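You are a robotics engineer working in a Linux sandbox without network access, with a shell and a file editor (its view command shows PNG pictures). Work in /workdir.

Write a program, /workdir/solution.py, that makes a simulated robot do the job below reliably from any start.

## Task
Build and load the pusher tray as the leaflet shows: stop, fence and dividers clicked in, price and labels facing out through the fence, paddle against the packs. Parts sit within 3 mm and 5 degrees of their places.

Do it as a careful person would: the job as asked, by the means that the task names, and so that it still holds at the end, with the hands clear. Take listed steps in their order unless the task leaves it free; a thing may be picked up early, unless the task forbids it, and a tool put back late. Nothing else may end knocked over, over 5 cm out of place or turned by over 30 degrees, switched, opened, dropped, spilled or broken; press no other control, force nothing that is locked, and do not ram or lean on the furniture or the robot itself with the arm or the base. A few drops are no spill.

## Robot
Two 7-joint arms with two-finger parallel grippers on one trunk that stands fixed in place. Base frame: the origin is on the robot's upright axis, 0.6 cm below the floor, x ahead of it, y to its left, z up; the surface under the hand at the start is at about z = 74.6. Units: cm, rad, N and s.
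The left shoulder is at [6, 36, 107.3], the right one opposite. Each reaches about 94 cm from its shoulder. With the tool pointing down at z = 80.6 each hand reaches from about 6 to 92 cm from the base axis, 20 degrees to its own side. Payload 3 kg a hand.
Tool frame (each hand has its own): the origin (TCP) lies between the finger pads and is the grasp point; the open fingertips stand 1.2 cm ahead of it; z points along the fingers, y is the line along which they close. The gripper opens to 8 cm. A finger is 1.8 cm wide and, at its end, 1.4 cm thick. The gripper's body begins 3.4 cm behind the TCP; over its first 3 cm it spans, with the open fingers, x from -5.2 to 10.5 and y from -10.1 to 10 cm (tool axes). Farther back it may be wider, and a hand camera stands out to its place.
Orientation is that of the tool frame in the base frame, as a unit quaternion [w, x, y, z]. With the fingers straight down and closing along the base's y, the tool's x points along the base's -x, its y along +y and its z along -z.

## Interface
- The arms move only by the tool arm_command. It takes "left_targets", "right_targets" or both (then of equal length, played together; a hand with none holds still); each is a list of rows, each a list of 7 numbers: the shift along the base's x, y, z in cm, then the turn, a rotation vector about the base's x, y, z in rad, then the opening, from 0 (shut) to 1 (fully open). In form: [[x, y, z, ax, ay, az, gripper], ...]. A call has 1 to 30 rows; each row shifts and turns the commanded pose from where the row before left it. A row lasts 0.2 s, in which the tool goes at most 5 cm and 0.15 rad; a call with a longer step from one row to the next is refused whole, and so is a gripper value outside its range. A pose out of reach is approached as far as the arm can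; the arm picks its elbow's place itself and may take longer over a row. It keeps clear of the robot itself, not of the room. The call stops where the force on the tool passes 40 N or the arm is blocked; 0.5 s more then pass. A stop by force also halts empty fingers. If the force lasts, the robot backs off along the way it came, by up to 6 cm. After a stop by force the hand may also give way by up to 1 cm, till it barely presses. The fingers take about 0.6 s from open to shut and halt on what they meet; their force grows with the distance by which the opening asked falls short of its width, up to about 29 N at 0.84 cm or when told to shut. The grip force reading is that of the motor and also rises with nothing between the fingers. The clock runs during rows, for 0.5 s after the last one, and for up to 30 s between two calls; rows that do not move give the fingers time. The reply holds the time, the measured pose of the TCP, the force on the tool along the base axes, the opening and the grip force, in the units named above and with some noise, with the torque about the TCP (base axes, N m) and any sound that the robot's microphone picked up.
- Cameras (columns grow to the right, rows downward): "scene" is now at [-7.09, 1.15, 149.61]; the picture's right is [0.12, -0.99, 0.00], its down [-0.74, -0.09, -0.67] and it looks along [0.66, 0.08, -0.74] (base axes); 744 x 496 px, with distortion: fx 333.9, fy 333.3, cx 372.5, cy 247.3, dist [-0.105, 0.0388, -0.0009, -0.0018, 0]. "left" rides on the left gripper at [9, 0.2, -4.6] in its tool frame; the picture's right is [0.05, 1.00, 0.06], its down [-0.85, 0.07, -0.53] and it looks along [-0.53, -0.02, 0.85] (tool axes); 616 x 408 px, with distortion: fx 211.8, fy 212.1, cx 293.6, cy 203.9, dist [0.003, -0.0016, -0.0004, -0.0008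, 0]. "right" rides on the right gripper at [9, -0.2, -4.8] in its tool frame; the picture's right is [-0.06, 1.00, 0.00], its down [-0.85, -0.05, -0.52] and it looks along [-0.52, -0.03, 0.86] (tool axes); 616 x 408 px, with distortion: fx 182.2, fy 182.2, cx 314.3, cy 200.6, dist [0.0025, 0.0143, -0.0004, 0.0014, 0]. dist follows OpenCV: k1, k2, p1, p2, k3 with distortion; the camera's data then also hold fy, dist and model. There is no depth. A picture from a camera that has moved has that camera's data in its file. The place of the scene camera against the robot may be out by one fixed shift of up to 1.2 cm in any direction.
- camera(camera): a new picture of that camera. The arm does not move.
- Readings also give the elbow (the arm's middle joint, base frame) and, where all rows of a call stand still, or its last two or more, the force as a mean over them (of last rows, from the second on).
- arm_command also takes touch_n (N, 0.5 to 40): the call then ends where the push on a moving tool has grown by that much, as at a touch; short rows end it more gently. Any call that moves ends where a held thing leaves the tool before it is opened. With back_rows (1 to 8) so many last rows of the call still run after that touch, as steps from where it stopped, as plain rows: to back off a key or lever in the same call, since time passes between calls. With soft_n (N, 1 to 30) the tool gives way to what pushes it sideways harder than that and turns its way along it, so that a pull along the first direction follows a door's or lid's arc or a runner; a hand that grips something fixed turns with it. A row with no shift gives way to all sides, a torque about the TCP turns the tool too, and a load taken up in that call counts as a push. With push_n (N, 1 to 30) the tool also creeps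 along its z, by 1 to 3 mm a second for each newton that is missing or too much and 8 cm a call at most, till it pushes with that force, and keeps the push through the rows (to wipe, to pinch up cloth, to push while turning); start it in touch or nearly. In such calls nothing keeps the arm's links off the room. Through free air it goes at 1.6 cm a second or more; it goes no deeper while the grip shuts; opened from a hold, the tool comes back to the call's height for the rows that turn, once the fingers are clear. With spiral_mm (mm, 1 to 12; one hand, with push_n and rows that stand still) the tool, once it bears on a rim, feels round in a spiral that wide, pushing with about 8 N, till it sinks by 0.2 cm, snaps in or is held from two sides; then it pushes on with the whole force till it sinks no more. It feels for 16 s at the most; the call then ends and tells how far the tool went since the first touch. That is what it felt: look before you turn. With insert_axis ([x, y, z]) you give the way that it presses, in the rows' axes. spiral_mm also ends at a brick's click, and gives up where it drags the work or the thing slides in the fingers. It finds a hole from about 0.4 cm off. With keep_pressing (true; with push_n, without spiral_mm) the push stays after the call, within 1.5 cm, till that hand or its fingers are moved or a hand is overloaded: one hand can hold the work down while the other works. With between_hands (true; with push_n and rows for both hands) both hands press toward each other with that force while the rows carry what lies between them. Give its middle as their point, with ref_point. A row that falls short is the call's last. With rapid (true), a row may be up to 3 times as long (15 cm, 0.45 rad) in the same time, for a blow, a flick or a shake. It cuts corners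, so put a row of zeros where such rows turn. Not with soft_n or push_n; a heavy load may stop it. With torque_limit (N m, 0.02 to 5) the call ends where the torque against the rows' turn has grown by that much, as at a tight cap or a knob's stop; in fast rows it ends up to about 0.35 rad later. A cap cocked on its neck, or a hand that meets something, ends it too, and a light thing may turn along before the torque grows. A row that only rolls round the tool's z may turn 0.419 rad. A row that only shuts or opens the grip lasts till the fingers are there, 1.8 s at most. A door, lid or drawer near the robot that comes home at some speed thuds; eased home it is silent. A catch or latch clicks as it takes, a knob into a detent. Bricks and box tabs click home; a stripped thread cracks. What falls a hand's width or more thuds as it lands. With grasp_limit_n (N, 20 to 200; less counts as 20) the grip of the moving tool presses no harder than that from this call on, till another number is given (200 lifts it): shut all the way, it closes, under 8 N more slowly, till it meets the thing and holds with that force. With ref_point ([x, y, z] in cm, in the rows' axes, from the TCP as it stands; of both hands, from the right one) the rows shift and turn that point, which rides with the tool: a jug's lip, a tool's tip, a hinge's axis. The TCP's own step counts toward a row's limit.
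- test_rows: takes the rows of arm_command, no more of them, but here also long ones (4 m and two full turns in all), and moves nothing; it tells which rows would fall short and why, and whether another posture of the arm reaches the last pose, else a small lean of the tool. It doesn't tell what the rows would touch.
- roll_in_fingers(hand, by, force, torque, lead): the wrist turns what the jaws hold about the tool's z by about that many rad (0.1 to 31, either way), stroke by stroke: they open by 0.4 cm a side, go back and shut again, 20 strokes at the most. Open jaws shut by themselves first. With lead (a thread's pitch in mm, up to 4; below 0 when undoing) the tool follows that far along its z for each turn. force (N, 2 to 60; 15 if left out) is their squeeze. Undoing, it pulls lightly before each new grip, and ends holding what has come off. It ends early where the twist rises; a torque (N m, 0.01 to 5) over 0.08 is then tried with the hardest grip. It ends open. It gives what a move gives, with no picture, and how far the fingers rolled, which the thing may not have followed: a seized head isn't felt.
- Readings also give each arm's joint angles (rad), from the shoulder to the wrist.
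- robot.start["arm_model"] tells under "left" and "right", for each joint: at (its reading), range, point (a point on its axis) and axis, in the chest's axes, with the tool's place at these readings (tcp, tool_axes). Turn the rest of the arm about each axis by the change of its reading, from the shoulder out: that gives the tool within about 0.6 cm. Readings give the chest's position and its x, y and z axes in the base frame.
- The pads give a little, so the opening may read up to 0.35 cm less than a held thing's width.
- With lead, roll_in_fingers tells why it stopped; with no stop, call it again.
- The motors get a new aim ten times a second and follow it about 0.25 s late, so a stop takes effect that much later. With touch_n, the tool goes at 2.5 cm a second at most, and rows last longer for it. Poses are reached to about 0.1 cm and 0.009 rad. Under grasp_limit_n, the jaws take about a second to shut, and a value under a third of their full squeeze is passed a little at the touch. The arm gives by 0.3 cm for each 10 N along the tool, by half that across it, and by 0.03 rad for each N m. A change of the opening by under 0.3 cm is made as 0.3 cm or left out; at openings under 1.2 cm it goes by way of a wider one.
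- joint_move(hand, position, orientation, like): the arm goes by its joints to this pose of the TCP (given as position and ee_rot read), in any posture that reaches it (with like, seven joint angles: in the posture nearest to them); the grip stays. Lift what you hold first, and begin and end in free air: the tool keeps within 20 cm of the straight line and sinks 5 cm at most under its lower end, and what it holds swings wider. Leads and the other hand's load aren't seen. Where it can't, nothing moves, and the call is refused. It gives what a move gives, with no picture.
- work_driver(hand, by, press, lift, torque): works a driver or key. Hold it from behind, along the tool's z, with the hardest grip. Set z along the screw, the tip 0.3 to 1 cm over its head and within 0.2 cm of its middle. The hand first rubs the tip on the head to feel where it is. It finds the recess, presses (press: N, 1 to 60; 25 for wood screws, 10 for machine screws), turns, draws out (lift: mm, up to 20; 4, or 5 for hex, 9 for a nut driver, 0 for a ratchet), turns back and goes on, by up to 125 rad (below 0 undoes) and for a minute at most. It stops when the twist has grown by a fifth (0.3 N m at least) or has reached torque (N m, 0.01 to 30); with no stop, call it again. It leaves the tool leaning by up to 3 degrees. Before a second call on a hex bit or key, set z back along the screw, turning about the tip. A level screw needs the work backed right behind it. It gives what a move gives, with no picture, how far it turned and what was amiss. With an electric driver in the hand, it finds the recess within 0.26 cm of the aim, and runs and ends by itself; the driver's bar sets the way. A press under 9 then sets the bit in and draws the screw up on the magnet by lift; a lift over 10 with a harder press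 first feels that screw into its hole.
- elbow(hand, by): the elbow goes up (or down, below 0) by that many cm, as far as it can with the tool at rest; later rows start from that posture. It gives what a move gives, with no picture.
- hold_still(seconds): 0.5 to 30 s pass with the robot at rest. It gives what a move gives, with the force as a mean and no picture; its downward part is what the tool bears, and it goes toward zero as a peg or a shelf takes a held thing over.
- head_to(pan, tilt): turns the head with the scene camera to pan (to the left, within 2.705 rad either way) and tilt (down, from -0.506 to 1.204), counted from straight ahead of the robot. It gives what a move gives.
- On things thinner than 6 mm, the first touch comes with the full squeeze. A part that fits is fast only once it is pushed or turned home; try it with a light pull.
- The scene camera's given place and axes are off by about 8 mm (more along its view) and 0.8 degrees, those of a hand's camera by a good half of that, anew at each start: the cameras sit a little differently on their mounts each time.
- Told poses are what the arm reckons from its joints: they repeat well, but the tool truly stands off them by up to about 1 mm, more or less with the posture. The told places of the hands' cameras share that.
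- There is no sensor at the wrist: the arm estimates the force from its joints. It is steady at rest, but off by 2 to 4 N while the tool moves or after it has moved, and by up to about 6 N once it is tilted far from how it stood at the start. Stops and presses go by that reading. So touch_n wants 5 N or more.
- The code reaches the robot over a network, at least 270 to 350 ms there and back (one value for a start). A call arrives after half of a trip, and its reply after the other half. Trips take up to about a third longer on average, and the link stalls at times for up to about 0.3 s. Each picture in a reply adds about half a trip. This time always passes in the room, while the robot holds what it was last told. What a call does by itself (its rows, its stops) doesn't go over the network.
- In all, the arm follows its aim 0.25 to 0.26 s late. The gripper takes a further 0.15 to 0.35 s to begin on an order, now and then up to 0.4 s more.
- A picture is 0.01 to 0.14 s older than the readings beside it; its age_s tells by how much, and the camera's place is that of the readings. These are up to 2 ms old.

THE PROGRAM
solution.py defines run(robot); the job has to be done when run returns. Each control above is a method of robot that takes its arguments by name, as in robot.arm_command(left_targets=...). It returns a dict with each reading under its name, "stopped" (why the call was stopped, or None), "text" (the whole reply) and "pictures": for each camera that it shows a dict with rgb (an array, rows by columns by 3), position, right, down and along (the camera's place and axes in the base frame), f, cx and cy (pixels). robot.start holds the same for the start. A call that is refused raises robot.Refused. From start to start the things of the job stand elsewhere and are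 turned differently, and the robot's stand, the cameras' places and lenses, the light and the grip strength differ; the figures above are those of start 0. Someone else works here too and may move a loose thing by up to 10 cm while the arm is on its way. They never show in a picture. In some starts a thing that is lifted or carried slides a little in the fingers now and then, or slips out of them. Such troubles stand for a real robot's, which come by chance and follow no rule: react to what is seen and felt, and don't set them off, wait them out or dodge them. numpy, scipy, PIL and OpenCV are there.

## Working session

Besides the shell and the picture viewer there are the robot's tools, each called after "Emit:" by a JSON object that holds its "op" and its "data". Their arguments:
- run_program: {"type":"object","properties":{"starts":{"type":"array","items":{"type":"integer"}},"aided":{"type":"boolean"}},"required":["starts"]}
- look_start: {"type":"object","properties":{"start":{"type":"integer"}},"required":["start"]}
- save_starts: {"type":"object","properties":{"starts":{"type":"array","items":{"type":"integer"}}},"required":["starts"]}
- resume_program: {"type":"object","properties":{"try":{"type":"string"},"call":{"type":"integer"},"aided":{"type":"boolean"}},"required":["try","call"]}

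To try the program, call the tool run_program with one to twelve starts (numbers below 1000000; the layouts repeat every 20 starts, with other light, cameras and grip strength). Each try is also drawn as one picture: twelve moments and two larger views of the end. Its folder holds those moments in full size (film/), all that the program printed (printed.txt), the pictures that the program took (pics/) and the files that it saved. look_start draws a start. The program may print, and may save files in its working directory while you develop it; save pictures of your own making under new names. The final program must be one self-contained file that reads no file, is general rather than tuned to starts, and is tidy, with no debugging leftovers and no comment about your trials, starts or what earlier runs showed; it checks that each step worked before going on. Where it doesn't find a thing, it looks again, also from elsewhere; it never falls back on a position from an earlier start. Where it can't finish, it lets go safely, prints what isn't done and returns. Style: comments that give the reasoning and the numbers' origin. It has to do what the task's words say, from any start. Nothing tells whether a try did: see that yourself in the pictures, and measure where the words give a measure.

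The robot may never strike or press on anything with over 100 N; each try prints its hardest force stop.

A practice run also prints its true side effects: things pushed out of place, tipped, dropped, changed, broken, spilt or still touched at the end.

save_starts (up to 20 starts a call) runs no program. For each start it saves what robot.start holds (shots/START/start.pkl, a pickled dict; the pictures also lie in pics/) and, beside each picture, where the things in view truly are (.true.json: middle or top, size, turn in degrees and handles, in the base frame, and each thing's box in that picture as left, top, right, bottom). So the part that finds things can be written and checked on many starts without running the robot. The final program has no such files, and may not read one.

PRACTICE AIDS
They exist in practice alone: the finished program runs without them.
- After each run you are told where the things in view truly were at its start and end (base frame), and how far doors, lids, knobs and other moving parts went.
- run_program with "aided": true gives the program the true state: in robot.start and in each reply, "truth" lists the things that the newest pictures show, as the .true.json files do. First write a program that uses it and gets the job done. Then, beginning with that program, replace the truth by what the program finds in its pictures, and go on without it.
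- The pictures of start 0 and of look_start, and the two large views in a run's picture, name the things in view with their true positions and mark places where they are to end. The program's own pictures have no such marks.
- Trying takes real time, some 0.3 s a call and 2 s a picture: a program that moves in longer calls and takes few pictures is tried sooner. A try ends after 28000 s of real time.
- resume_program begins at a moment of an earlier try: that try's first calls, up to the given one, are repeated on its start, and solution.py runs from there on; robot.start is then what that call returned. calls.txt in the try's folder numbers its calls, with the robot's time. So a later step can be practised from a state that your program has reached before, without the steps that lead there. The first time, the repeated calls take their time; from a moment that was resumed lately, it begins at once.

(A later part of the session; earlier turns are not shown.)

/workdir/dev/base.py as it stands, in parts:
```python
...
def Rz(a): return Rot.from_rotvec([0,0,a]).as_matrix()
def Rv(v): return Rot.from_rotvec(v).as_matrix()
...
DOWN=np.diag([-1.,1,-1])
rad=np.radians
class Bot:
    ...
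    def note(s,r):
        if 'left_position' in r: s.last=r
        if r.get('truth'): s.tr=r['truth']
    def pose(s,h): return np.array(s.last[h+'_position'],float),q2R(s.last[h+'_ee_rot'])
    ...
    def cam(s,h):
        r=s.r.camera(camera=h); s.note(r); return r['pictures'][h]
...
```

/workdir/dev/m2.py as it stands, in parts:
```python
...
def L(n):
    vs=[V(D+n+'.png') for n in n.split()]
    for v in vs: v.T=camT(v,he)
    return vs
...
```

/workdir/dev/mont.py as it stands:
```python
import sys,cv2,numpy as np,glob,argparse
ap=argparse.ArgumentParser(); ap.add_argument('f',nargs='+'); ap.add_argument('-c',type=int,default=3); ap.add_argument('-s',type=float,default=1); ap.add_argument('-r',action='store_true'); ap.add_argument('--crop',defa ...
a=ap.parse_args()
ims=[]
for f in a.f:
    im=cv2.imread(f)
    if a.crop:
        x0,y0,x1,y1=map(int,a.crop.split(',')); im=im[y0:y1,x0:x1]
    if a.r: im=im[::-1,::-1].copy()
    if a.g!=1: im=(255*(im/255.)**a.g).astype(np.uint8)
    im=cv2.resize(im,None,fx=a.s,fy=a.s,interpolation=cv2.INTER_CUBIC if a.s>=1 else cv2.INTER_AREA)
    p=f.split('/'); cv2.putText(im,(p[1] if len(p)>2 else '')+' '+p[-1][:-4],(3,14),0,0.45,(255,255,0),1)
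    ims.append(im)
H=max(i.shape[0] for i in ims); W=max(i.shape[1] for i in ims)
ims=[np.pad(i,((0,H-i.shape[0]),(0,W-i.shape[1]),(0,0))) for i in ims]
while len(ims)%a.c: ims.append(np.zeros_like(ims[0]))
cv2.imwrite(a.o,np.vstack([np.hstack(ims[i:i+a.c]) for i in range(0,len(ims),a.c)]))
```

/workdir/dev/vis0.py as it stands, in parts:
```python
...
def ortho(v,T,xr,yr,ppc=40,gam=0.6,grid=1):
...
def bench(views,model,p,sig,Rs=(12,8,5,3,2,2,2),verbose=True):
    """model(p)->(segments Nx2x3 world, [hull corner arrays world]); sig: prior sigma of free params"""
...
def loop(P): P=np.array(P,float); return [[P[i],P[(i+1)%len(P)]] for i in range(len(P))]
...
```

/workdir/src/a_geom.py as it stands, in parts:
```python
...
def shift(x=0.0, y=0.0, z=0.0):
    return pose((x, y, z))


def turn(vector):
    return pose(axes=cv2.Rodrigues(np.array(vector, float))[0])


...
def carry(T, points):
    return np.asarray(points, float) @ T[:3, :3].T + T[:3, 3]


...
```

View /workdir/tmp/m.png

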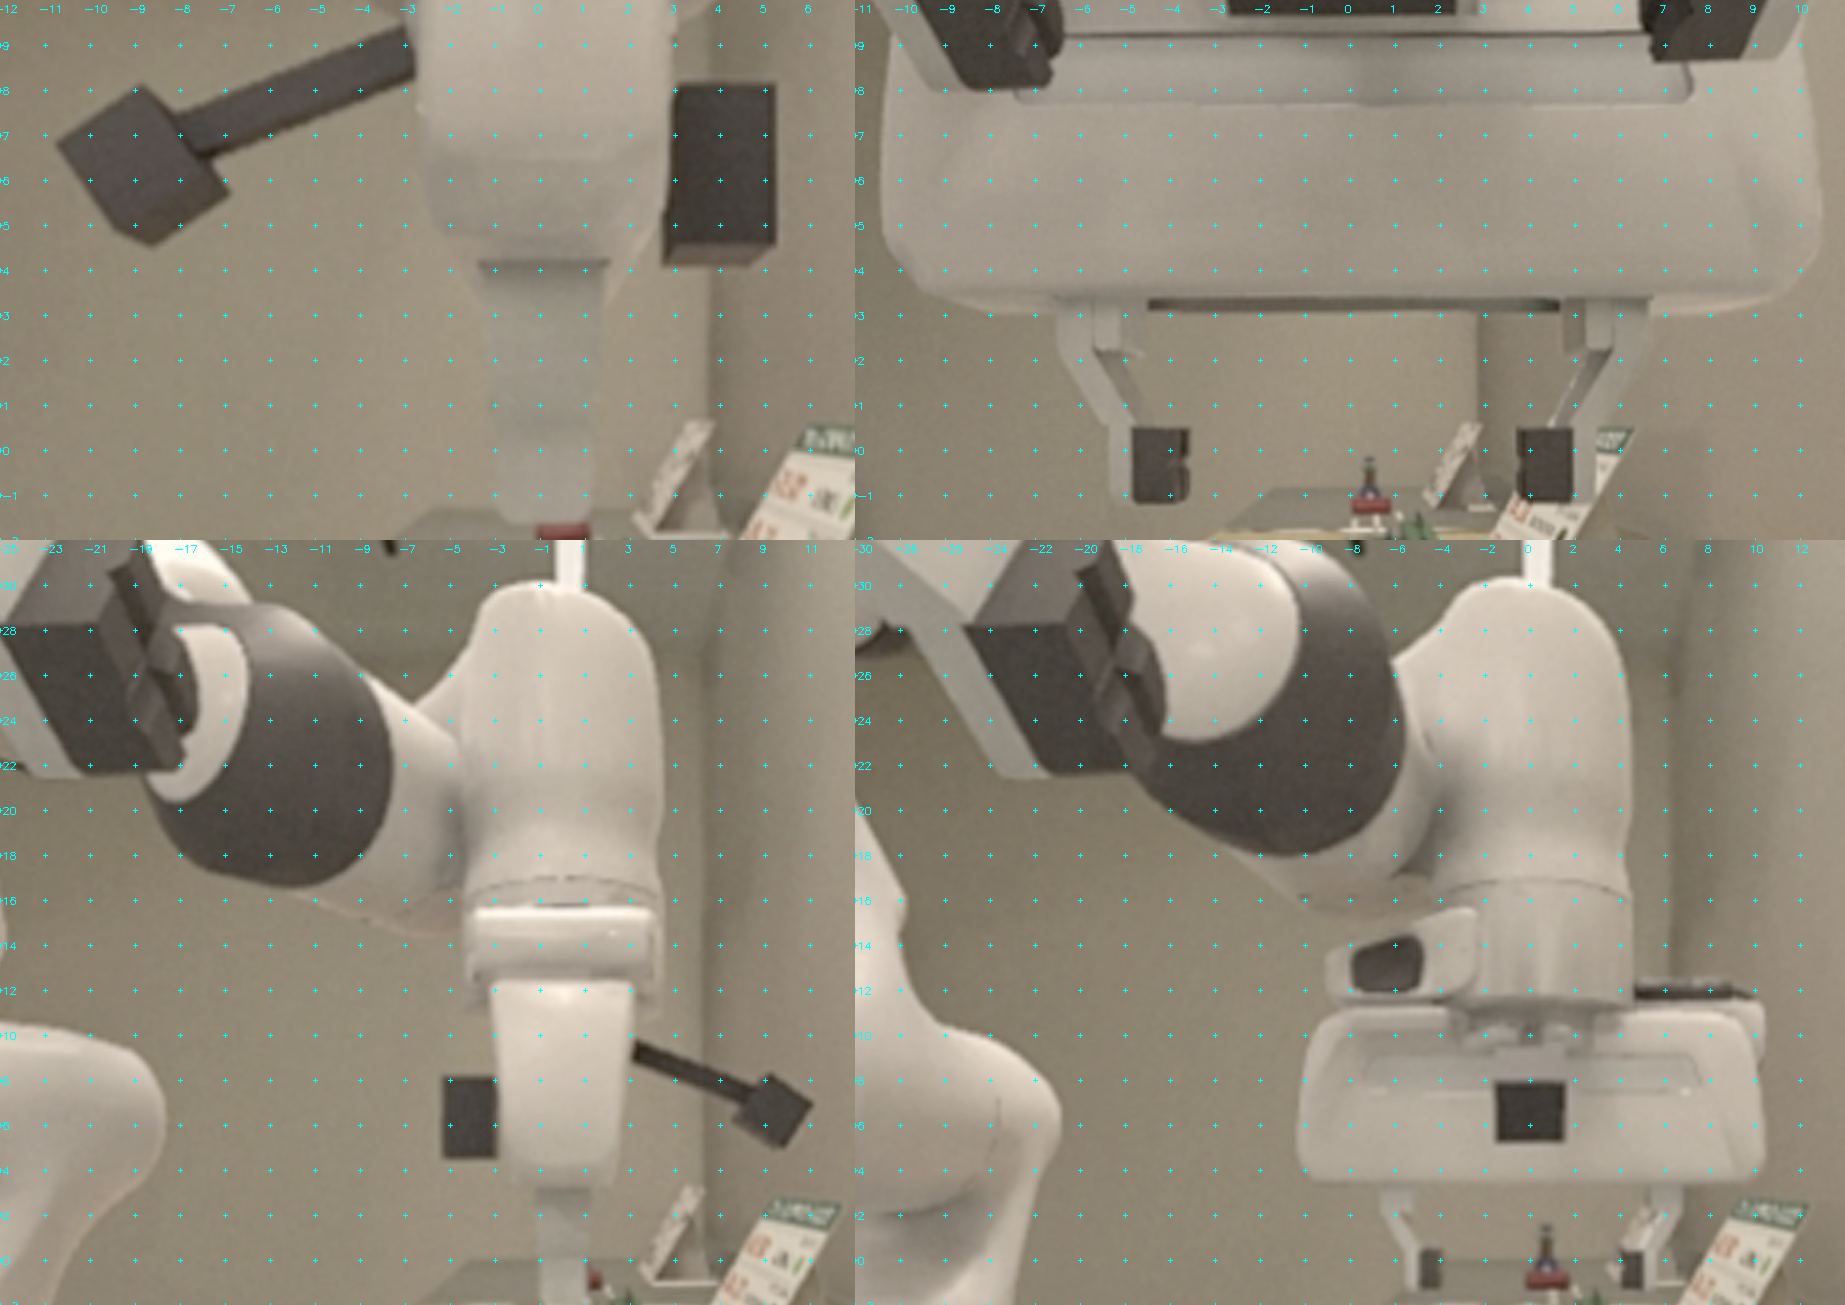

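View /workdir/tmp/m2.png

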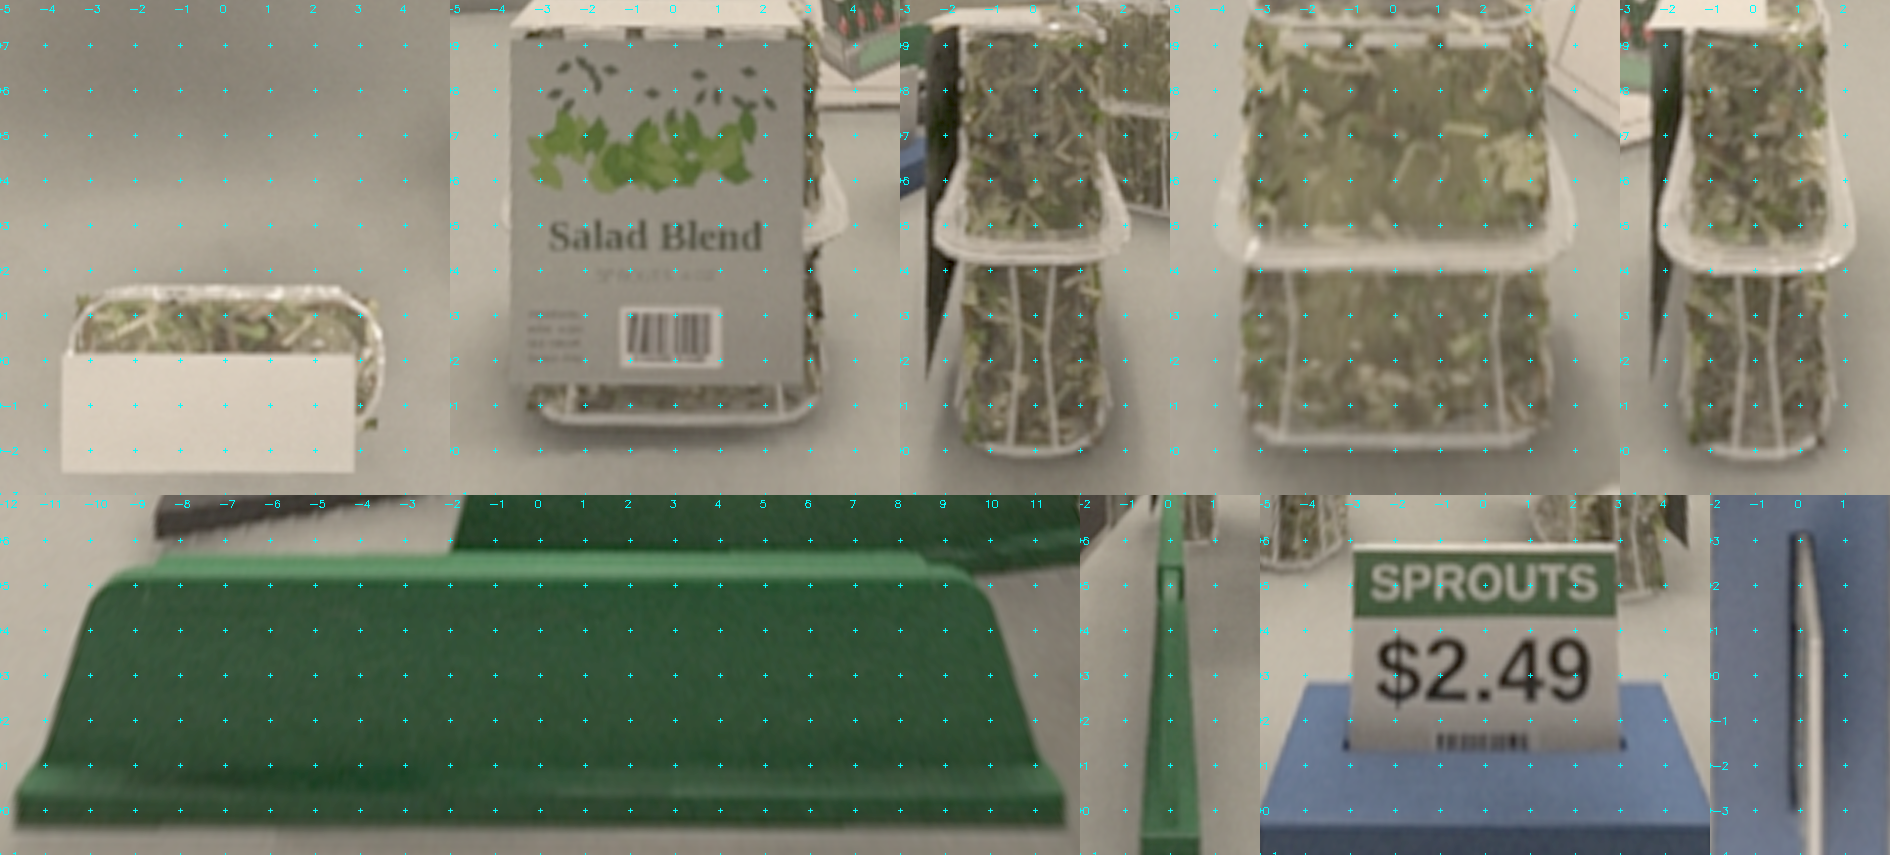

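```bash
cd /workdir
cat > dev/e4.py <<'EOF'
def run(robot):
    b=Bot(robot)
    z=73.13; s=.975
    aim={h:b.pose(h) for h in('left','right')}
    def go(h,p=None,R=None,g=None,step=4.5,still=0,tag='',**kw):
        p=aim[h][0] if p is None else np.array(p,float); R=aim[h][1] if R is None else R
        rows=b.rows(h,p,R,g,step,frm=aim[h]); rows+=[[0]*6+[b.grip[h]]]*still
        for i in range(0,len(rows),30):
            r=robot.arm_command(**{h+'_targets':rows[i:i+30]},**kw); b.note(r)
            if r['stopped']: break
        p1,R1=b.pose(h); aim[h]=(p1,R1) if r['stopped'] else (p,R)
        ex={k:v for k,v in r.items() if k not in robot.start and 'joints allow' not in k}
        print(tag,h[0],r['time'],'err',(p1-p).round(2),np.degrees(Rot.from_matrix(R1@R.T).as_rotvec()).round(1),'F',r[h+'_wrist_force'],'w',r[h+'_width'],r[h+'_grip_force'],r['stopped'] or '',ex or '')
        return r
    def fr(x,y,yaw): return lambda a,c,d,up=0: np.array([x,y,z+up])+Rz(yaw)@np.array([a,c,d])*s
    def Rt(yaw,lean=0): return Rz(yaw)@Rv([0,-lean,0])@DOWN   # lean>0: camera goes down
    ty=-1.411; T=fr(44.337,-5.507,ty); P=fr(63.825,-25.795,-.715)
    h='right'
    y0=-.715+np.pi/2; y1=ty+np.pi/2
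    go(h,P(-2.3,0,6.6,6),Rt(y0),g=.35,tag='above'); 
    for i in range(2): go(h,tag='settle')
    go(h,P(-2.3,0,6.6),step=2,tag='down'); go(h,g=0,tag='shut'); b.cam(h)
    go(h,P(-2.3,0,6.6,5),step=2,tag='lift')
    go(h,T(8.8,0,7.8,4),Rt(y1),tag='over'); go(h,T(8.8,0,7.8,.3),step=2); b.cam(h)
    go(h,T(8.8,0,7.8,-.3),step=.1,touch_n=5,tag='touch'); go(h,tag='settle')
    go(h,T(8.8,0,7.8,.02),tag='ease')
    for x in (7,5,3,1.2): go(h,T(x,0,7.8,.02),step=.4,touch_n=8,tag='slide')
    b.cam(h)
    go(h,g=.35); go(h,T(1.2,0,7.8,5)); b.cam(h)
    S=fr(41.606,-29.981,-1.409)
    go(h,S(0,0,3,7),Rt(-1.409+np.pi),g=.5); go(h,S(0,0,1.6,1.4),step=2,tag='spring'); go(h,g=0,tag='shut'); go(h,S(0,0,3,7),step=2); b.cam(h)
    go(h,T(1.2+2.3+.85,0,4.8,4),Rt(ty+np.pi,.2)); go(h,T(1.2+2.3+.85+.2,0,4.8,1.5),step=1); b.cam(h)
    go(h,T(1.2+2.3+.85+.2,0,4.8,-.4),step=.2,touch_n=5,tag='seat'); go(h,g=.4); go(h,T(4.6,0,4.8,7),step=2); b.cam(h)
    K=fr(52.362,-30.641,1.275); y0=1.275
    go(h,K(1.05,0,0,9),Rt(y0,-rad(48)),g=.7); go(h,K(1.05,0,0,1.6),step=1.5,tag='stop'); b.cam(h); go(h,g=0,tag='shut'); go(h,K(1,0,0,9),step=2); b.cam(h)
    # TCP lies 0.82 above the middle plane, 2.75 from the foot
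    go(h,T(11.8+.84,0,2.75+1.2,6),Rt(ty+np.pi,rad(42))); go(h,T(11.8+.84,0,2.75+1.2,.5),step=1.5); b.cam(h); b.cam('scene')
    go(h,T(11.8+.84,0,2.75+.6,-.3),step=.1,touch_n=8,tag='in'); b.cam(h)
    go(h,g=.7); go(h,T(13,0,4,8),step=2); go(h,T(11.8,0,4,3),Rt(ty+np.pi),g=0); b.cam(h)
    go(h,T(11.8,0,4,0.8),step=.2,touch_n=5,tag='touch')
    for i in range(6): go(h,aim[h][0]-[0,0,.15],tag='press')
    go(h,T(11.8,0,4,10),g=1,step=2); b.cam(h)
    go(h,[45,-35,98])
    h='left'; Dv=fr(27.472,-4.078,-1.665)
    go(h,Dv(0,0,5,12),Rt(-1.665),g=.3); go(h,Dv(0,0,5.1),step=2); go(h,g=0,tag='shut'); go(h,Dv(0,0,5,10),step=2); b.cam(h)
    go(h,T(-1.2,-5.4,5,10),Rt(ty)); go(h,T(-1.2,-5.4,6.3,.4),step=2); b.cam(h)
    go(h,T(-1.2,-5.4,5.7,-.3),step=.1,touch_n=5,tag='in')
    for i in range(6): go(h,aim[h][0]-[0,0,.15],tag='press')
    go(h,g=.3); go(h,T(-1.2,-5.4,6.3,12)); b.cam(h)
    Pk=fr(54.1,33.5,rad(-99))
    go(h,Pk(0,0,9,8),Rt(rad(-99)),g=1); go(h,Pk(0,0,8.6),step=2); go(h,g=0,grasp_limit_n=20,tag='shut'); b.cam(h); go(h,Pk(0,0,8.6,2),step=1); b.cam(h)
    go(h,Pk(0,0,8.6),step=1); go(h,g=1); go(h,Pk(0,0,7),step=1); go(h,g=0,tag='shut low'); go(h,g=0,grasp_limit_n=200,tag='hard');  go(h,g=1); go(h,Pk(0,0,9,8))
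EOF
cat dev/base.py dev/e4.py > solution.py
```

```text
(no output)
```

Emit:
{"op": "run_program", "data": {"starts": [1]}}

```text
start 1: the program ran to its end; ended at 133 s after 90 calls; force stops 0; side effects: none; picture: runs/005_start1/film.png
truly, at the start (base frame, cm): pusher track middle [44.3, -5.5, 74.1], turned -81.0 degrees; pusher paddle middle [63.8, -25.8, 76.7], turned -41.0 degrees; coil spring middle [41.6, -30.0, 75.1], turned 99.0 degrees; sprout price card middle [44.5, 21.4, 76.2], turned -74.0 degrees; slim sprout pack middle [56.7, 20.3, 77.8], turned 26.0 degrees; slim sprout pack middle [27.0, -22.2, 77.8], turned -92.0 degrees; slim sprout pack middle [54.1, 33.5, 77.8], turned -99.0 degrees; rear stop middle [52.4, -30.6, 73.9], turned 73.0 degrees; clear fence middle [38.5, 20.0, 73.7], turned 10.0 degrees; lane divider middle [27.5, -4.1, 75.8], turned -95.0 degrees; lane divider middle [32.4, -12.5, 75.8], turned -88.0 degrees; spring holder middle [41.6, -30.0, 73.9], turned -81.0 degrees; card holder middle [44.4, 21.3, 73.9], turned -74.0 degrees; leaflet middle [74.7, 6.3, 85.7], turned -97.0 degrees
truly, at the end (base frame, cm): pusher track middle [44.3, -5.6, 74.1], turned -81.0 degrees; pusher paddle middle [45.1, -9.1, 78.6], turned -80.0 degrees; coil spring middle [45.3, -9.9, 77.6], turned 100.0 degrees; sprout price card middle [44.5, 21.4, 76.2], turned -74.0 degrees; slim sprout pack middle [56.7, 20.3, 77.8], turned 26.0 degrees; slim sprout pack middle [27.0, -22.2, 77.8], turned -92.0 degrees; slim sprout pack middle [54.0, 33.5, 77.8], turned -99.0 degrees; rear stop middle [46.2, -17.0, 75.4], turned -80.0 degrees; clear fence middle [38.5, 20.0, 73.7], turned 10.0 degrees; lane divider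 middle [39.0, -5.3, 76.5], turned -81.0 degrees; lane divider middle [32.4, -12.5, 75.8], turned -88.0 degrees; card holder middle [44.4, 21.3, 73.9], turned -74.0 degrees; spring holder middle [41.5, -30.0, 73.9], turned -81.0 degrees; leaflet middle [74.7, 6.3, 85.7], turned -97.0 degrees
r [0.03 0.01 0.72] [-0.3  0.1 -0.1] F [-0.6, 2.2, -0.9] w 0.59 38.2 stopped in row 8 (left hand): the force on the tool changed by as much as was asked; the commanded pose now lies on the row's line, as far along as the tool got {'stopped in row 8 (left hand)': "the force on the tool changed by as much as was asked; the commanded pose now lies on the row's line, as far along as the tool got"}
press l 102.9 err [ 0.01 -0.04  0.13] [-0.2 -0.1  0. ] F [0.0, 2.7, 1.1] w 0.59 37.8  
press l 104.0 err [ 0.   -0.03  0.21] [-0.5 -0.2  0. ] F [0.7, 2.6, 2.3] w 0.59 38.2  
press l 105.0 err [ 0.02 -0.05  0.1 ] [ 0.2 -0.1  0.1] F [0.3, 0.9, 0.3] w 0.59 38.1  
press l 106.0 err [ 0.01 -0.07  0.25] [ 0.2 -0.1  0.1] F [0.3, 1.0, 2.8] w 0.59 38.2  
press l 107.1 err [ 0.02 -0.08  0.39] [ 0.2 -0.1  0.1] F [-1.0, 2.4, 7.8] w 0.59 38.4  
press l 108.1 err [ 0.02 -0.08  0.53] [ 0.2 -0.1  0.1] F [-1.8, 3.6, 10.5] w 0.59 37.4  
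 l 110.0 err [ 0.   -0.07  0.55] [ 0.2 -0.1  0.1] F [1.2, -0.5, -2.3] w 2.42 0.0  {'left_mean force': [1.1, -0.41, -1.96], 'right_mean force': [-0.06, -1.01, 0.51]}
 l 111.5 err [-0.04 -0.05 -0.01] [ 0.3 -0.3  0.1] F [0.2, -1.2, -2.0] w 2.42 0.0  
 l 114.8 err [-0.05  0.02 -0.  ] [ 0.3 -0.2  0.2] F [1.0, -0.7, -2.7] w 7.96 0.1  
 l 116.7 err [-0.04 -0.03 -0.06] [ 0.3 -0.2  0.2] F [0.6, 0.5, -2.0] w 7.96 0.1  
shut l 119.4 err [-0.04 -0.03 -0.03] [ 0.3 -0.3  0.2] F [0.6, 0.8, -1.6] w 4.49 19.1  {'left_mean force': [0.79, 0.62, -1.96], 'right_mean force': [0.11, -0.18, -0.05]}
 l 121.1 err [-0.14 -0.06 -0.06] [ 0.3 -0.2  0.2] F [1.6, 0.8, -2.5] w 4.49 19.5  
 l 122.9 err [-0.1  -0.03 -0.03] [ 0.3 -0.3  0.2] F [2.0, 0.1, -1.0] w 4.49 18.9  
 l 124.3 err [-0.11 -0.03 -0.03] [ 0.3 -0.2  0.2] F [2.4, 0.0, -1.4] w 8.0 0.1  {'left_mean force': [2.37, -0.13, -1.52], 'right_mean force': [0.89, -0.8, -0.26]}
 l 125.5 err [-0.1  -0.01 -0.05] [ 0.3 -0.2  0.2] F [0.6, 0.0, -0.2] w 8.0 0.0  
shut low l 128.3 err [-0.1   0.   -0.05] [ 0.3 -0.2  0.2] F [0.5, 0.2, -0.2] w 4.49 20.0  {'left_mean force': [0.58, 0.05, -0.31], 'right_mean force': [0.89, -0.79, -0.27]}
hard l 129.9 err [-0.1   0.   -0.05] [ 0.3 -0.2  0.2] F [0.8, 0.1, -0.3] w 4.49 37.5  {'left_mean force': [0.53, 0.05, -0.17], 'right_mean force': [0.88, -0.78, -0.26]}
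 l 131.3 err [-0.1   0.   -0.05] [ 0.3 -0.2  0.2] F [0.5, 0.1, -0.3] w 8.0 0.0  {'left_mean force': [0.52, 0.04, -0.32], 'right_mean force': [0.88, -0.78, -0.26]}
 l 132.8 err [-0.13 -0.06 -0.06] [ 0.3 -0.2  0.2] F [2.0, -0.3, -3.4] w 8.0 0.0
```

```bash
cd /workdir; grep -v '^ ' runs/005_start1/printed.txt | sed "s/{'left_mean.*//; s/{'stopped.*\"}//; s/; the commanded pose.*got//; s/the force on the tool changed by as much as was asked/touch/" | head -36 | cut -c1-200; grep -ci click runs/005_start1/printed.txt; python3 dev/mont.py -r -g 0.8 -c 4 -s 0.75 $(ls runs/005_start1/pics/*t.png | sed -n '3,18p')
```

```text
above r 2.1 err [-0.01  0.1   0.02] [ 0.   0.3 -0. ] F [0.0, -0.1, 0.5] w 2.85 0.1  
settle r 3.1 err [-0.    0.06  0.  ] [ 0.   0.3 -0.1] F [0.2, -1.3, 0.1] w 2.85 0.1  
settle r 4.2 err [0.01 0.06 0.  ] [ 0.   0.3 -0.1] F [0.2, -1.3, 0.2] w 2.85 0.0  
down r 5.8 err [ 0.03  0.07 -0.06] [ 0.   0.3 -0.1] F [0.1, -1.2, 0.6] w 2.85 0.2  
shut r 7.2 err [0.03 0.05 0.03] [-0.1 -0.  -0.3] F [-0.1, -1.5, 2.8] w 0.39 37.8  
lift r 9.1 err [-0.02  0.06 -0.  ] [ 0.   0.3 -0.1] F [0.1, -0.7, -0.9] w 0.39 38.2  
over r 11.0 err [-0.09 -0.02 -0.03] [-0.2  0.1 -0.2] F [0.4, -1.3, -0.2] w 0.39 38.2  
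touch r 14.4 err [0.02 0.12 0.86] [-0.2  0.1 -0.1] F [-0.5, -0.7, 1.7] w 0.39 37.8 stopped in row 4 (right hand): touch 
settle r 15.4 err [ 0.   -0.01  0.  ] [0. 0. 0.] F [-0.4, -0.6, 1.2] w 0.39 37.6  
ease r 16.6 err [-0.    0.07  0.55] [ 0.5 -0.3  0. ] F [-1.9, -1.9, 14.5] w 0.39 37.9  
slide r 18.4 err [ 0.14 -0.08  0.62] [ 0.  -0.5  0. ] F [-0.6, -5.1, 15.4] w 0.39 38.3  
slide r 20.2 err [ 0.13 -0.09  0.62] [-0.5 -0.6 -0.1] F [1.2, -5.6, 13.6] w 0.39 38.2  
slide r 22.1 err [ 0.19 -0.12  0.59] [-0.5 -0.6 -0.1] F [0.2, -6.1, 14.8] w 0.39 37.3  
slide r 24.0 err [ 0.13 -0.11  0.62] [-0.5 -0.6 -0.1] F [1.1, -4.5, 13.1] w 0.39 38.1  
spring r 33.3 err [-0.09  0.07  0.06] [0.1 0.2 0.1] F [1.1, -1.8, 1.2] w 3.98 0.1  
shut r 35.0 err [-0.08  0.07  0.08] [0.1 0.2 0.1] F [0.6, -1.7, 1.0] w 1.87 38.0  
seat r 44.2 err [0.01 0.08 1.4 ] [0.3 0.2 0.2] F [-0.2, -1.5, 0.0] w 1.87 38.3 stopped in row 5 (right hand): touch 
stop r 52.3 err [0.11 0.17 0.27] [-0.4 -0.  -0.1] F [1.9, -0.2, 11.1] w 5.58 0.1  
shut r 54.2 err [0.09 0.11 0.08] [-0.3 -0.1 -0.2] F [4.0, -2.2, 7.7] w 3.04 38.1  
in r 64.8 err [ 0.03 -0.01  0.74] [0.1 0.1 0. ] F [-2.0, -1.7, -0.6] w 3.04 37.8 stopped in row 9 (right hand): touch 
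touch r 74.2 err [0.02 0.04 0.61] [-0.2 -0.1  0.1] F [-0.1, -0.9, 1.1] w 0.0 29.4 stopped in row 11 (right hand): touch 
press r 75.4 err [-0.03  0.01  0.14] [0. 0. 0.] F [-0.2, -2.4, 4.6] w 0.0 29.6  
press r 76.4 err [ 0.   -0.02  0.28] [ 0.2  0.  -0.1] F [-1.4, -1.4, 7.9] w 0.0 29.7  
press r 77.5 err [0.   0.01 0.43] [ 0.1 -0.2 -0.1] F [-0.5, -2.6, 10.3] w 0.0 29.3  
press r 78.5 err [0.03 0.   0.57] [ 0.3 -0.2 -0.1] F [-1.7, -1.8, 15.2] w 0.0 29.6  
press r 79.6 err [0.03 0.03 0.71] [ 0.  -0.2 -0.1] F [-2.8, -4.1, 18.6] w 0.0 29.9  
press r 80.7 err [-0.01  0.    0.78] [ 0.2 -0.1 -0.1] F [-3.7, -4.9, 20.9] w 0.0 30.0  {'heard': 'snap'}
shut l 93.2 err [-0.   -0.08 -0.05] [-0.1  0.1 -0.1] F [1.6, 0.9, -1.9] w 0.59 37.9  
in l 101.8 err [0.03 0.01 0.72] [-0.3  0.1 -0.1] F [-0.6, 2.2, -0.9] w 0.59 38.2 stopped in row 8 (left hand): touch 
press l 102.9 err [ 0.01 -0.04  0.13] [-0.2 -0.1  0. ] F [0.0, 2.7, 1.1] w 0.59 37.8  
press l 104.0 err [ 0.   -0.03  0.21] [-0.5 -0.2  0. ] F [0.7, 2.6, 2.3] w 0.59 38.2  
press l 105.0 err [ 0.02 -0.05  0.1 ] [ 0.2 -0.1  0.1] F [0.3, 0.9, 0.3] w 0.59 38.1  
press l 106.0 err [ 0.01 -0.07  0.25] [ 0.2 -0.1  0.1] F [0.3, 1.0, 2.8] w 0.59 38.2  
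press l 107.1 err [ 0.02 -0.08  0.39] [ 0.2 -0.1  0.1] F [-1.0, 2.4, 7.8] w 0.59 38.4  
press l 108.1 err [ 0.02 -0.08  0.53] [ 0.2 -0.1  0.1] F [-1.8, 3.6, 10.5] w 0.59 37.4  
shut l 119.4 err [-0.04 -0.03 -0.03] [ 0.3 -0.3  0.2] F [0.6, 0.8, -1.6] w 4.49 19.1  
0
```

View /workdir/tmp/m.png

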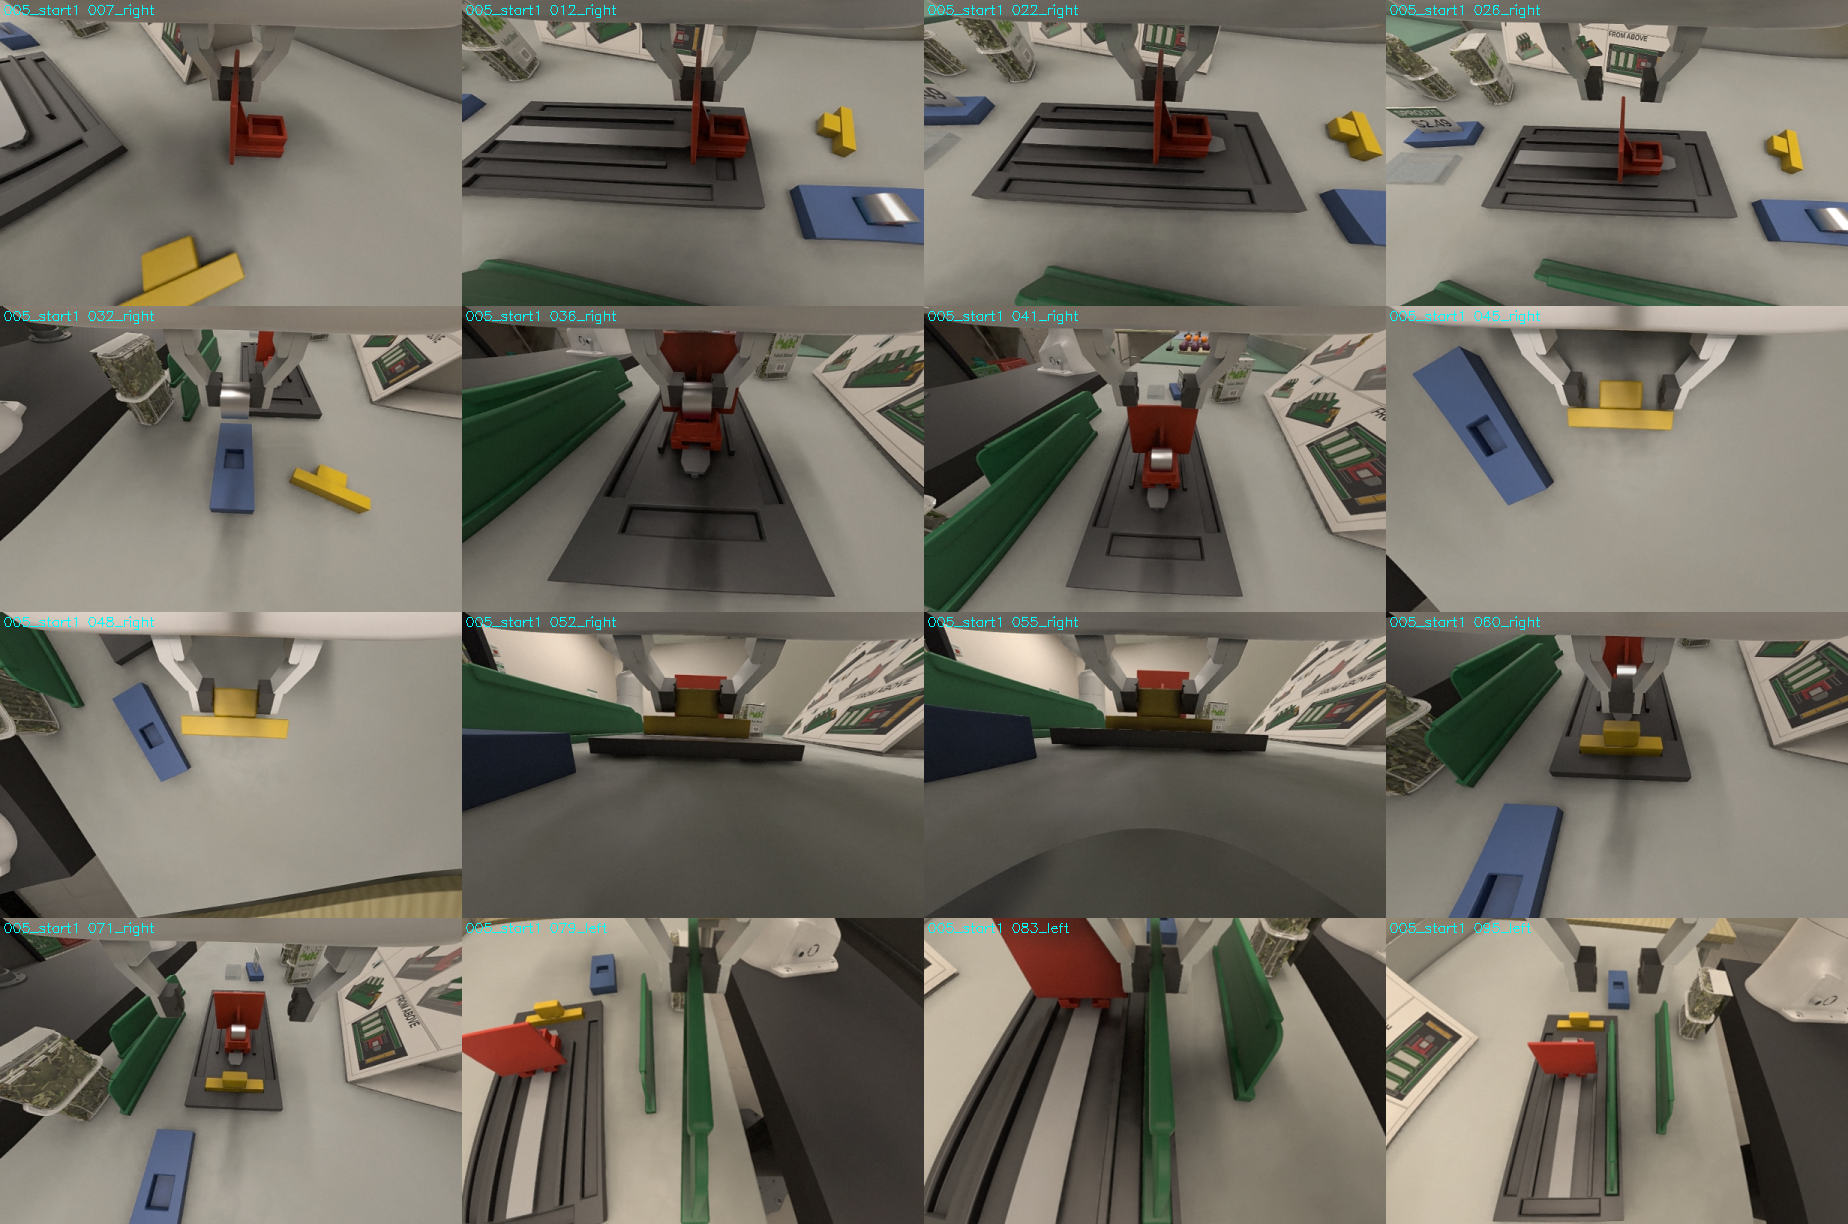

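```bash
cd /workdir
cat > dev/m4.py <<'EOF'
__name__='x'
exec(open('/workdir/dev/m2.py').read())
vs=L('003_left 006_left 011_left 013_left 018_left 020_left 023_left 025_left 000_left 000_right 078_right 076_right 081_right')
def fr(p): return shift(p['x'],p['y'],73.13)@turn(Z*p['yaw'])@turn(Y*p['lean'])
def m(p):
    T=fr(p); return carry(T,np.array(loop([[0,-p['w'],p['h0']],[0,p['w'],p['h0']],[0,p['w'],p['h']],[0,-p['w'],p['h']]]))),[box(1,1,1)]
p=dict(he,x=65.8,y=7.4,yaw=-7*DEG,lean=20*DEG,w=19.9,h=26.7,h0=0)
p['w']=17.3
p=bench(vs,m,p,dict(x=1,y=1,yaw=.03,lean=.1,w=2,h=1,h0=.2),Rs=(30,20,12,8,5,4,3,3,2,2))
T=fr(p)@pose(axes=np.array([-Y,Z,-X]).T)
a=ortho(vs[7],T,(4,17),(0,8.5),100)
b=ortho(vs[0],T,(-21,21),(-3,30),15,grid=3)
b=np.pad(b,((0,a.shape[0]-b.shape[0]),(0,0),(0,0)))
cv2.imwrite('/workdir/tmp/m.png',np.hstack([a,b]))
EOF
python3 dev/m4.py
```

```text
n 2908 med 0.175 x=65.467(0.012) y=7.563(0.006) yaw=-0.130(0.000) lean=0.519(0.001) w=19.104(0.006) h=28.954(0.015) h0=0.430(0.013)
```

View /workdir/tmp/m.png

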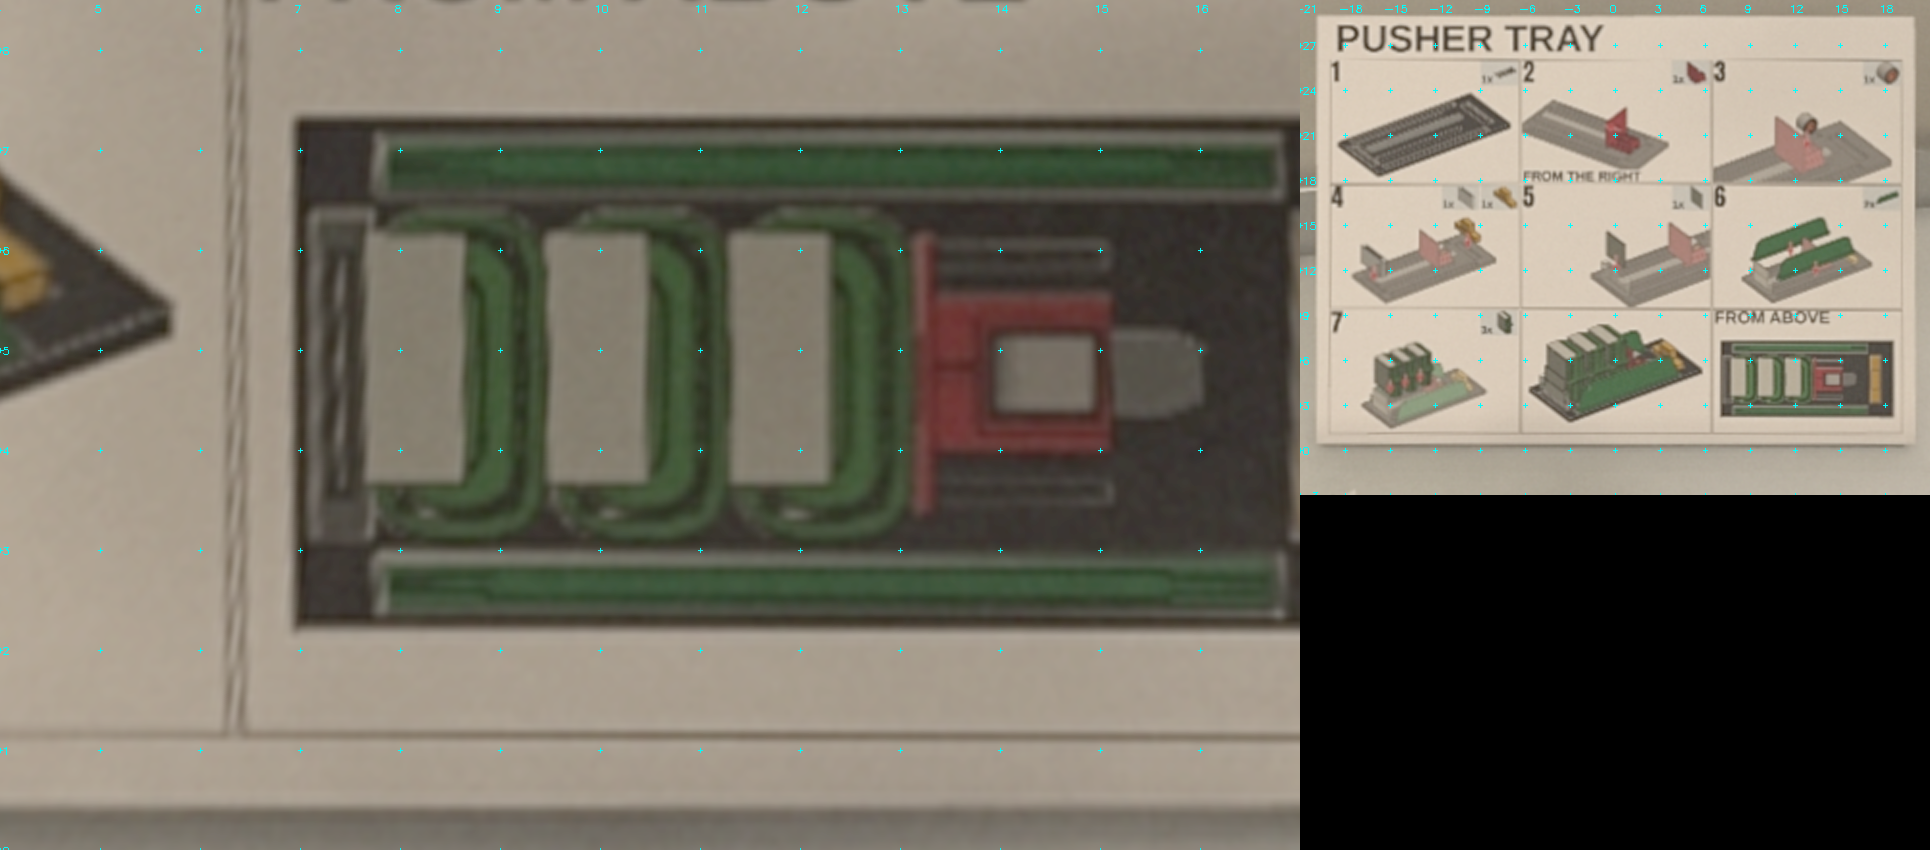

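Emit:
{"op": "save_starts", "data": {"starts": [20,21,40,41,1003,1018]}}

```text
shots/20: start.pkl, pics/000_scene.true.json, pics/000_right.true.json, pics/000_left.true.json
shots/21: start.pkl, pics/000_scene.true.json, pics/000_right.true.json, pics/000_left.true.json
shots/40: start.pkl, pics/000_scene.true.json, pics/000_right.true.json, pics/000_left.true.json
shots/41: start.pkl, pics/000_scene.true.json, pics/000_right.true.json, pics/000_left.true.json
shots/1003: start.pkl, pics/000_scene.true.json, pics/000_right.true.json, pics/000_left.true.json
shots/1018: start.pkl, pics/000_scene.true.json, pics/000_right.true.json, pics/000_left.true.json
```

```bash
cd /workdir && python3 -c "
import json,pickle
ab={'pusher track':'TR','pusher paddle':'PAD','coil spring':'SPR','sprout price card':'CARD','slim sprout pack':'PK','rear stop':'STOP','clear fence':'FEN','lane divider':'DIV','leaflet':'LF'}
for s in (0,20,40,1,21,41,3,1003,18,1018):
    T={}
    for c in ['scene','left','right']:
        for t in json.load(open(f'shots/{s}/pics/000_{c}.true.json'))['things']:
            k=(t['name'],tuple(t['centre']))
            if k not in T: T[k]=t
    tr=[t for t in T.values() if t['name']=='pusher track'][0]
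    print(s,'L',tr['size'][0],'z',tr['foot_top_z'][0],' '.join('%s(%.0f,%.0f,%d)'%(ab.get(t['name'],t['name']),t['centre'][0],t['centre'][1],t['yaw']) for t in T.values() if 'holder' not in t['name']))
"; grep leaflet all_truth.txt | awk '{print $5,$6,$7}' | tr '\n' ' '
```

```text
0 L 29.5 z 74.6 TR(60,-0,-83) PAD(78,-19,46) SPR(63,-31,59) CARD(75,23,-34) PK(50,-28,103) PK(60,25,-77) PK(46,36,-173) STOP(79,-30,-10) FEN(44,22,-92) DIV(45,-3,-85) DIV(49,-5,-93) LF(91,-6,-76)
20 L 29.5 z 74.6 TR(60,-0,-83) PAD(78,-19,46) SPR(63,-31,59) CARD(75,23,-34) PK(50,-28,103) PK(60,25,-77) PK(46,36,-173) STOP(79,-30,-10) FEN(44,22,-92) DIV(45,-3,-85) DIV(49,-5,-93)
40 L 29.5 z 74.6 TR(60,-0,-83) PAD(78,-19,46) SPR(63,-31,59) CARD(75,23,-34) PK(50,-28,103) PK(60,25,-77) PK(46,36,-173) STOP(79,-30,-10) FEN(44,22,-92) DIV(45,-3,-85) DIV(49,-5,-93) LF(91,-6,-76)
1 L 29.2 z 73.2 TR(44,-6,-81) PAD(64,-26,-41) SPR(42,-30,99) CARD(44,21,-74) PK(57,20,26) PK(27,-22,-92) PK(54,34,-99) STOP(52,-31,73) FEN(38,20,10) DIV(28,-4,-95) DIV(32,-12,-88) LF(75,6,-97)
21 L 29.2 z 73.2 TR(44,-6,-81) PAD(64,-26,-41) SPR(42,-30,99) CARD(44,21,-74) PK(57,20,26) PK(27,-22,-92) PK(54,34,-99) STOP(52,-31,73) FEN(38,20,10) DIV(28,-4,-95) DIV(32,-12,-88) LF(75,6,-97)
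41 L 29.2 z 73.2 TR(44,-6,-81) PAD(64,-26,-41) SPR(42,-30,99) CARD(44,21,-74) PK(57,20,26) PK(27,-22,-92) PK(54,34,-99) STOP(52,-31,73) FEN(38,20,10) DIV(28,-4,-95) DIV(32,-12,-88) LF(75,6,-97)
3 L 32.1 z 74.6 TR(73,-3,102) PAD(83,-33,178) SPR(63,-25,-81) CARD(79,40,66) PK(80,24,-103) PK(71,24,140) PK(53,-31,-132) STOP(64,-40,-93) FEN(57,23,-40) DIV(49,7,-88) DIV(55,-4,-90)
1003 L 32.1 z 74.6 TR(73,-3,102) PAD(83,-33,178) SPR(63,-25,-81) CARD(79,40,66) PK(80,24,-103) PK(71,24,140) PK(53,-31,-132) STOP(64,-40,-93) FEN(57,23,-40) DIV(49,7,-88) DIV(55,-4,-90)
18 L 30.1 z 74.7 TR(76,-11,79) PAD(73,-30,-110) SPR(60,-37,-132) CARD(81,21,-34) PK(54,-30,-104) PK(71,9,16) PK(79,33,0) STOP(69,24,115) FEN(71,-43,62) DIV(66,-9,-110) DIV(54,-4,-113) LF(95,-24,-109)
1018 L 30.1 z 74.7 TR(76,-11,79) PAD(73,-30,-110) SPR(60,-37,-132) CARD(81,20,-34) PK(54,-30,-104) PK(71,9,16) PK(79,33,0) STOP(69,24,115) FEN(71,-43,62) DIV(66,-9,-110) DIV(54,-4,-113)
[44.5, 20.4, 28.1] [39.8, 18.3, 25.1] [44.4, 20.4, 28.1] [44.0, 20.2, 27.8] [41.4, 19.0, 26.1] [39.3, 18.0, 24.8] [43.3, 19.9, 27.4] [42.9, 19.7, 27.1] [39.2, 18.0, 24.8] [44.8, 20.6, 28.3] [40.2, 18.4, 25.4] [42.9, 19.7, 27.1] [44.7, 20.5, 28.2] [43.3, 19.9, 27.4] [44.9, 20.6, 28.4] [39.4, 18.1, 24.9] 
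```

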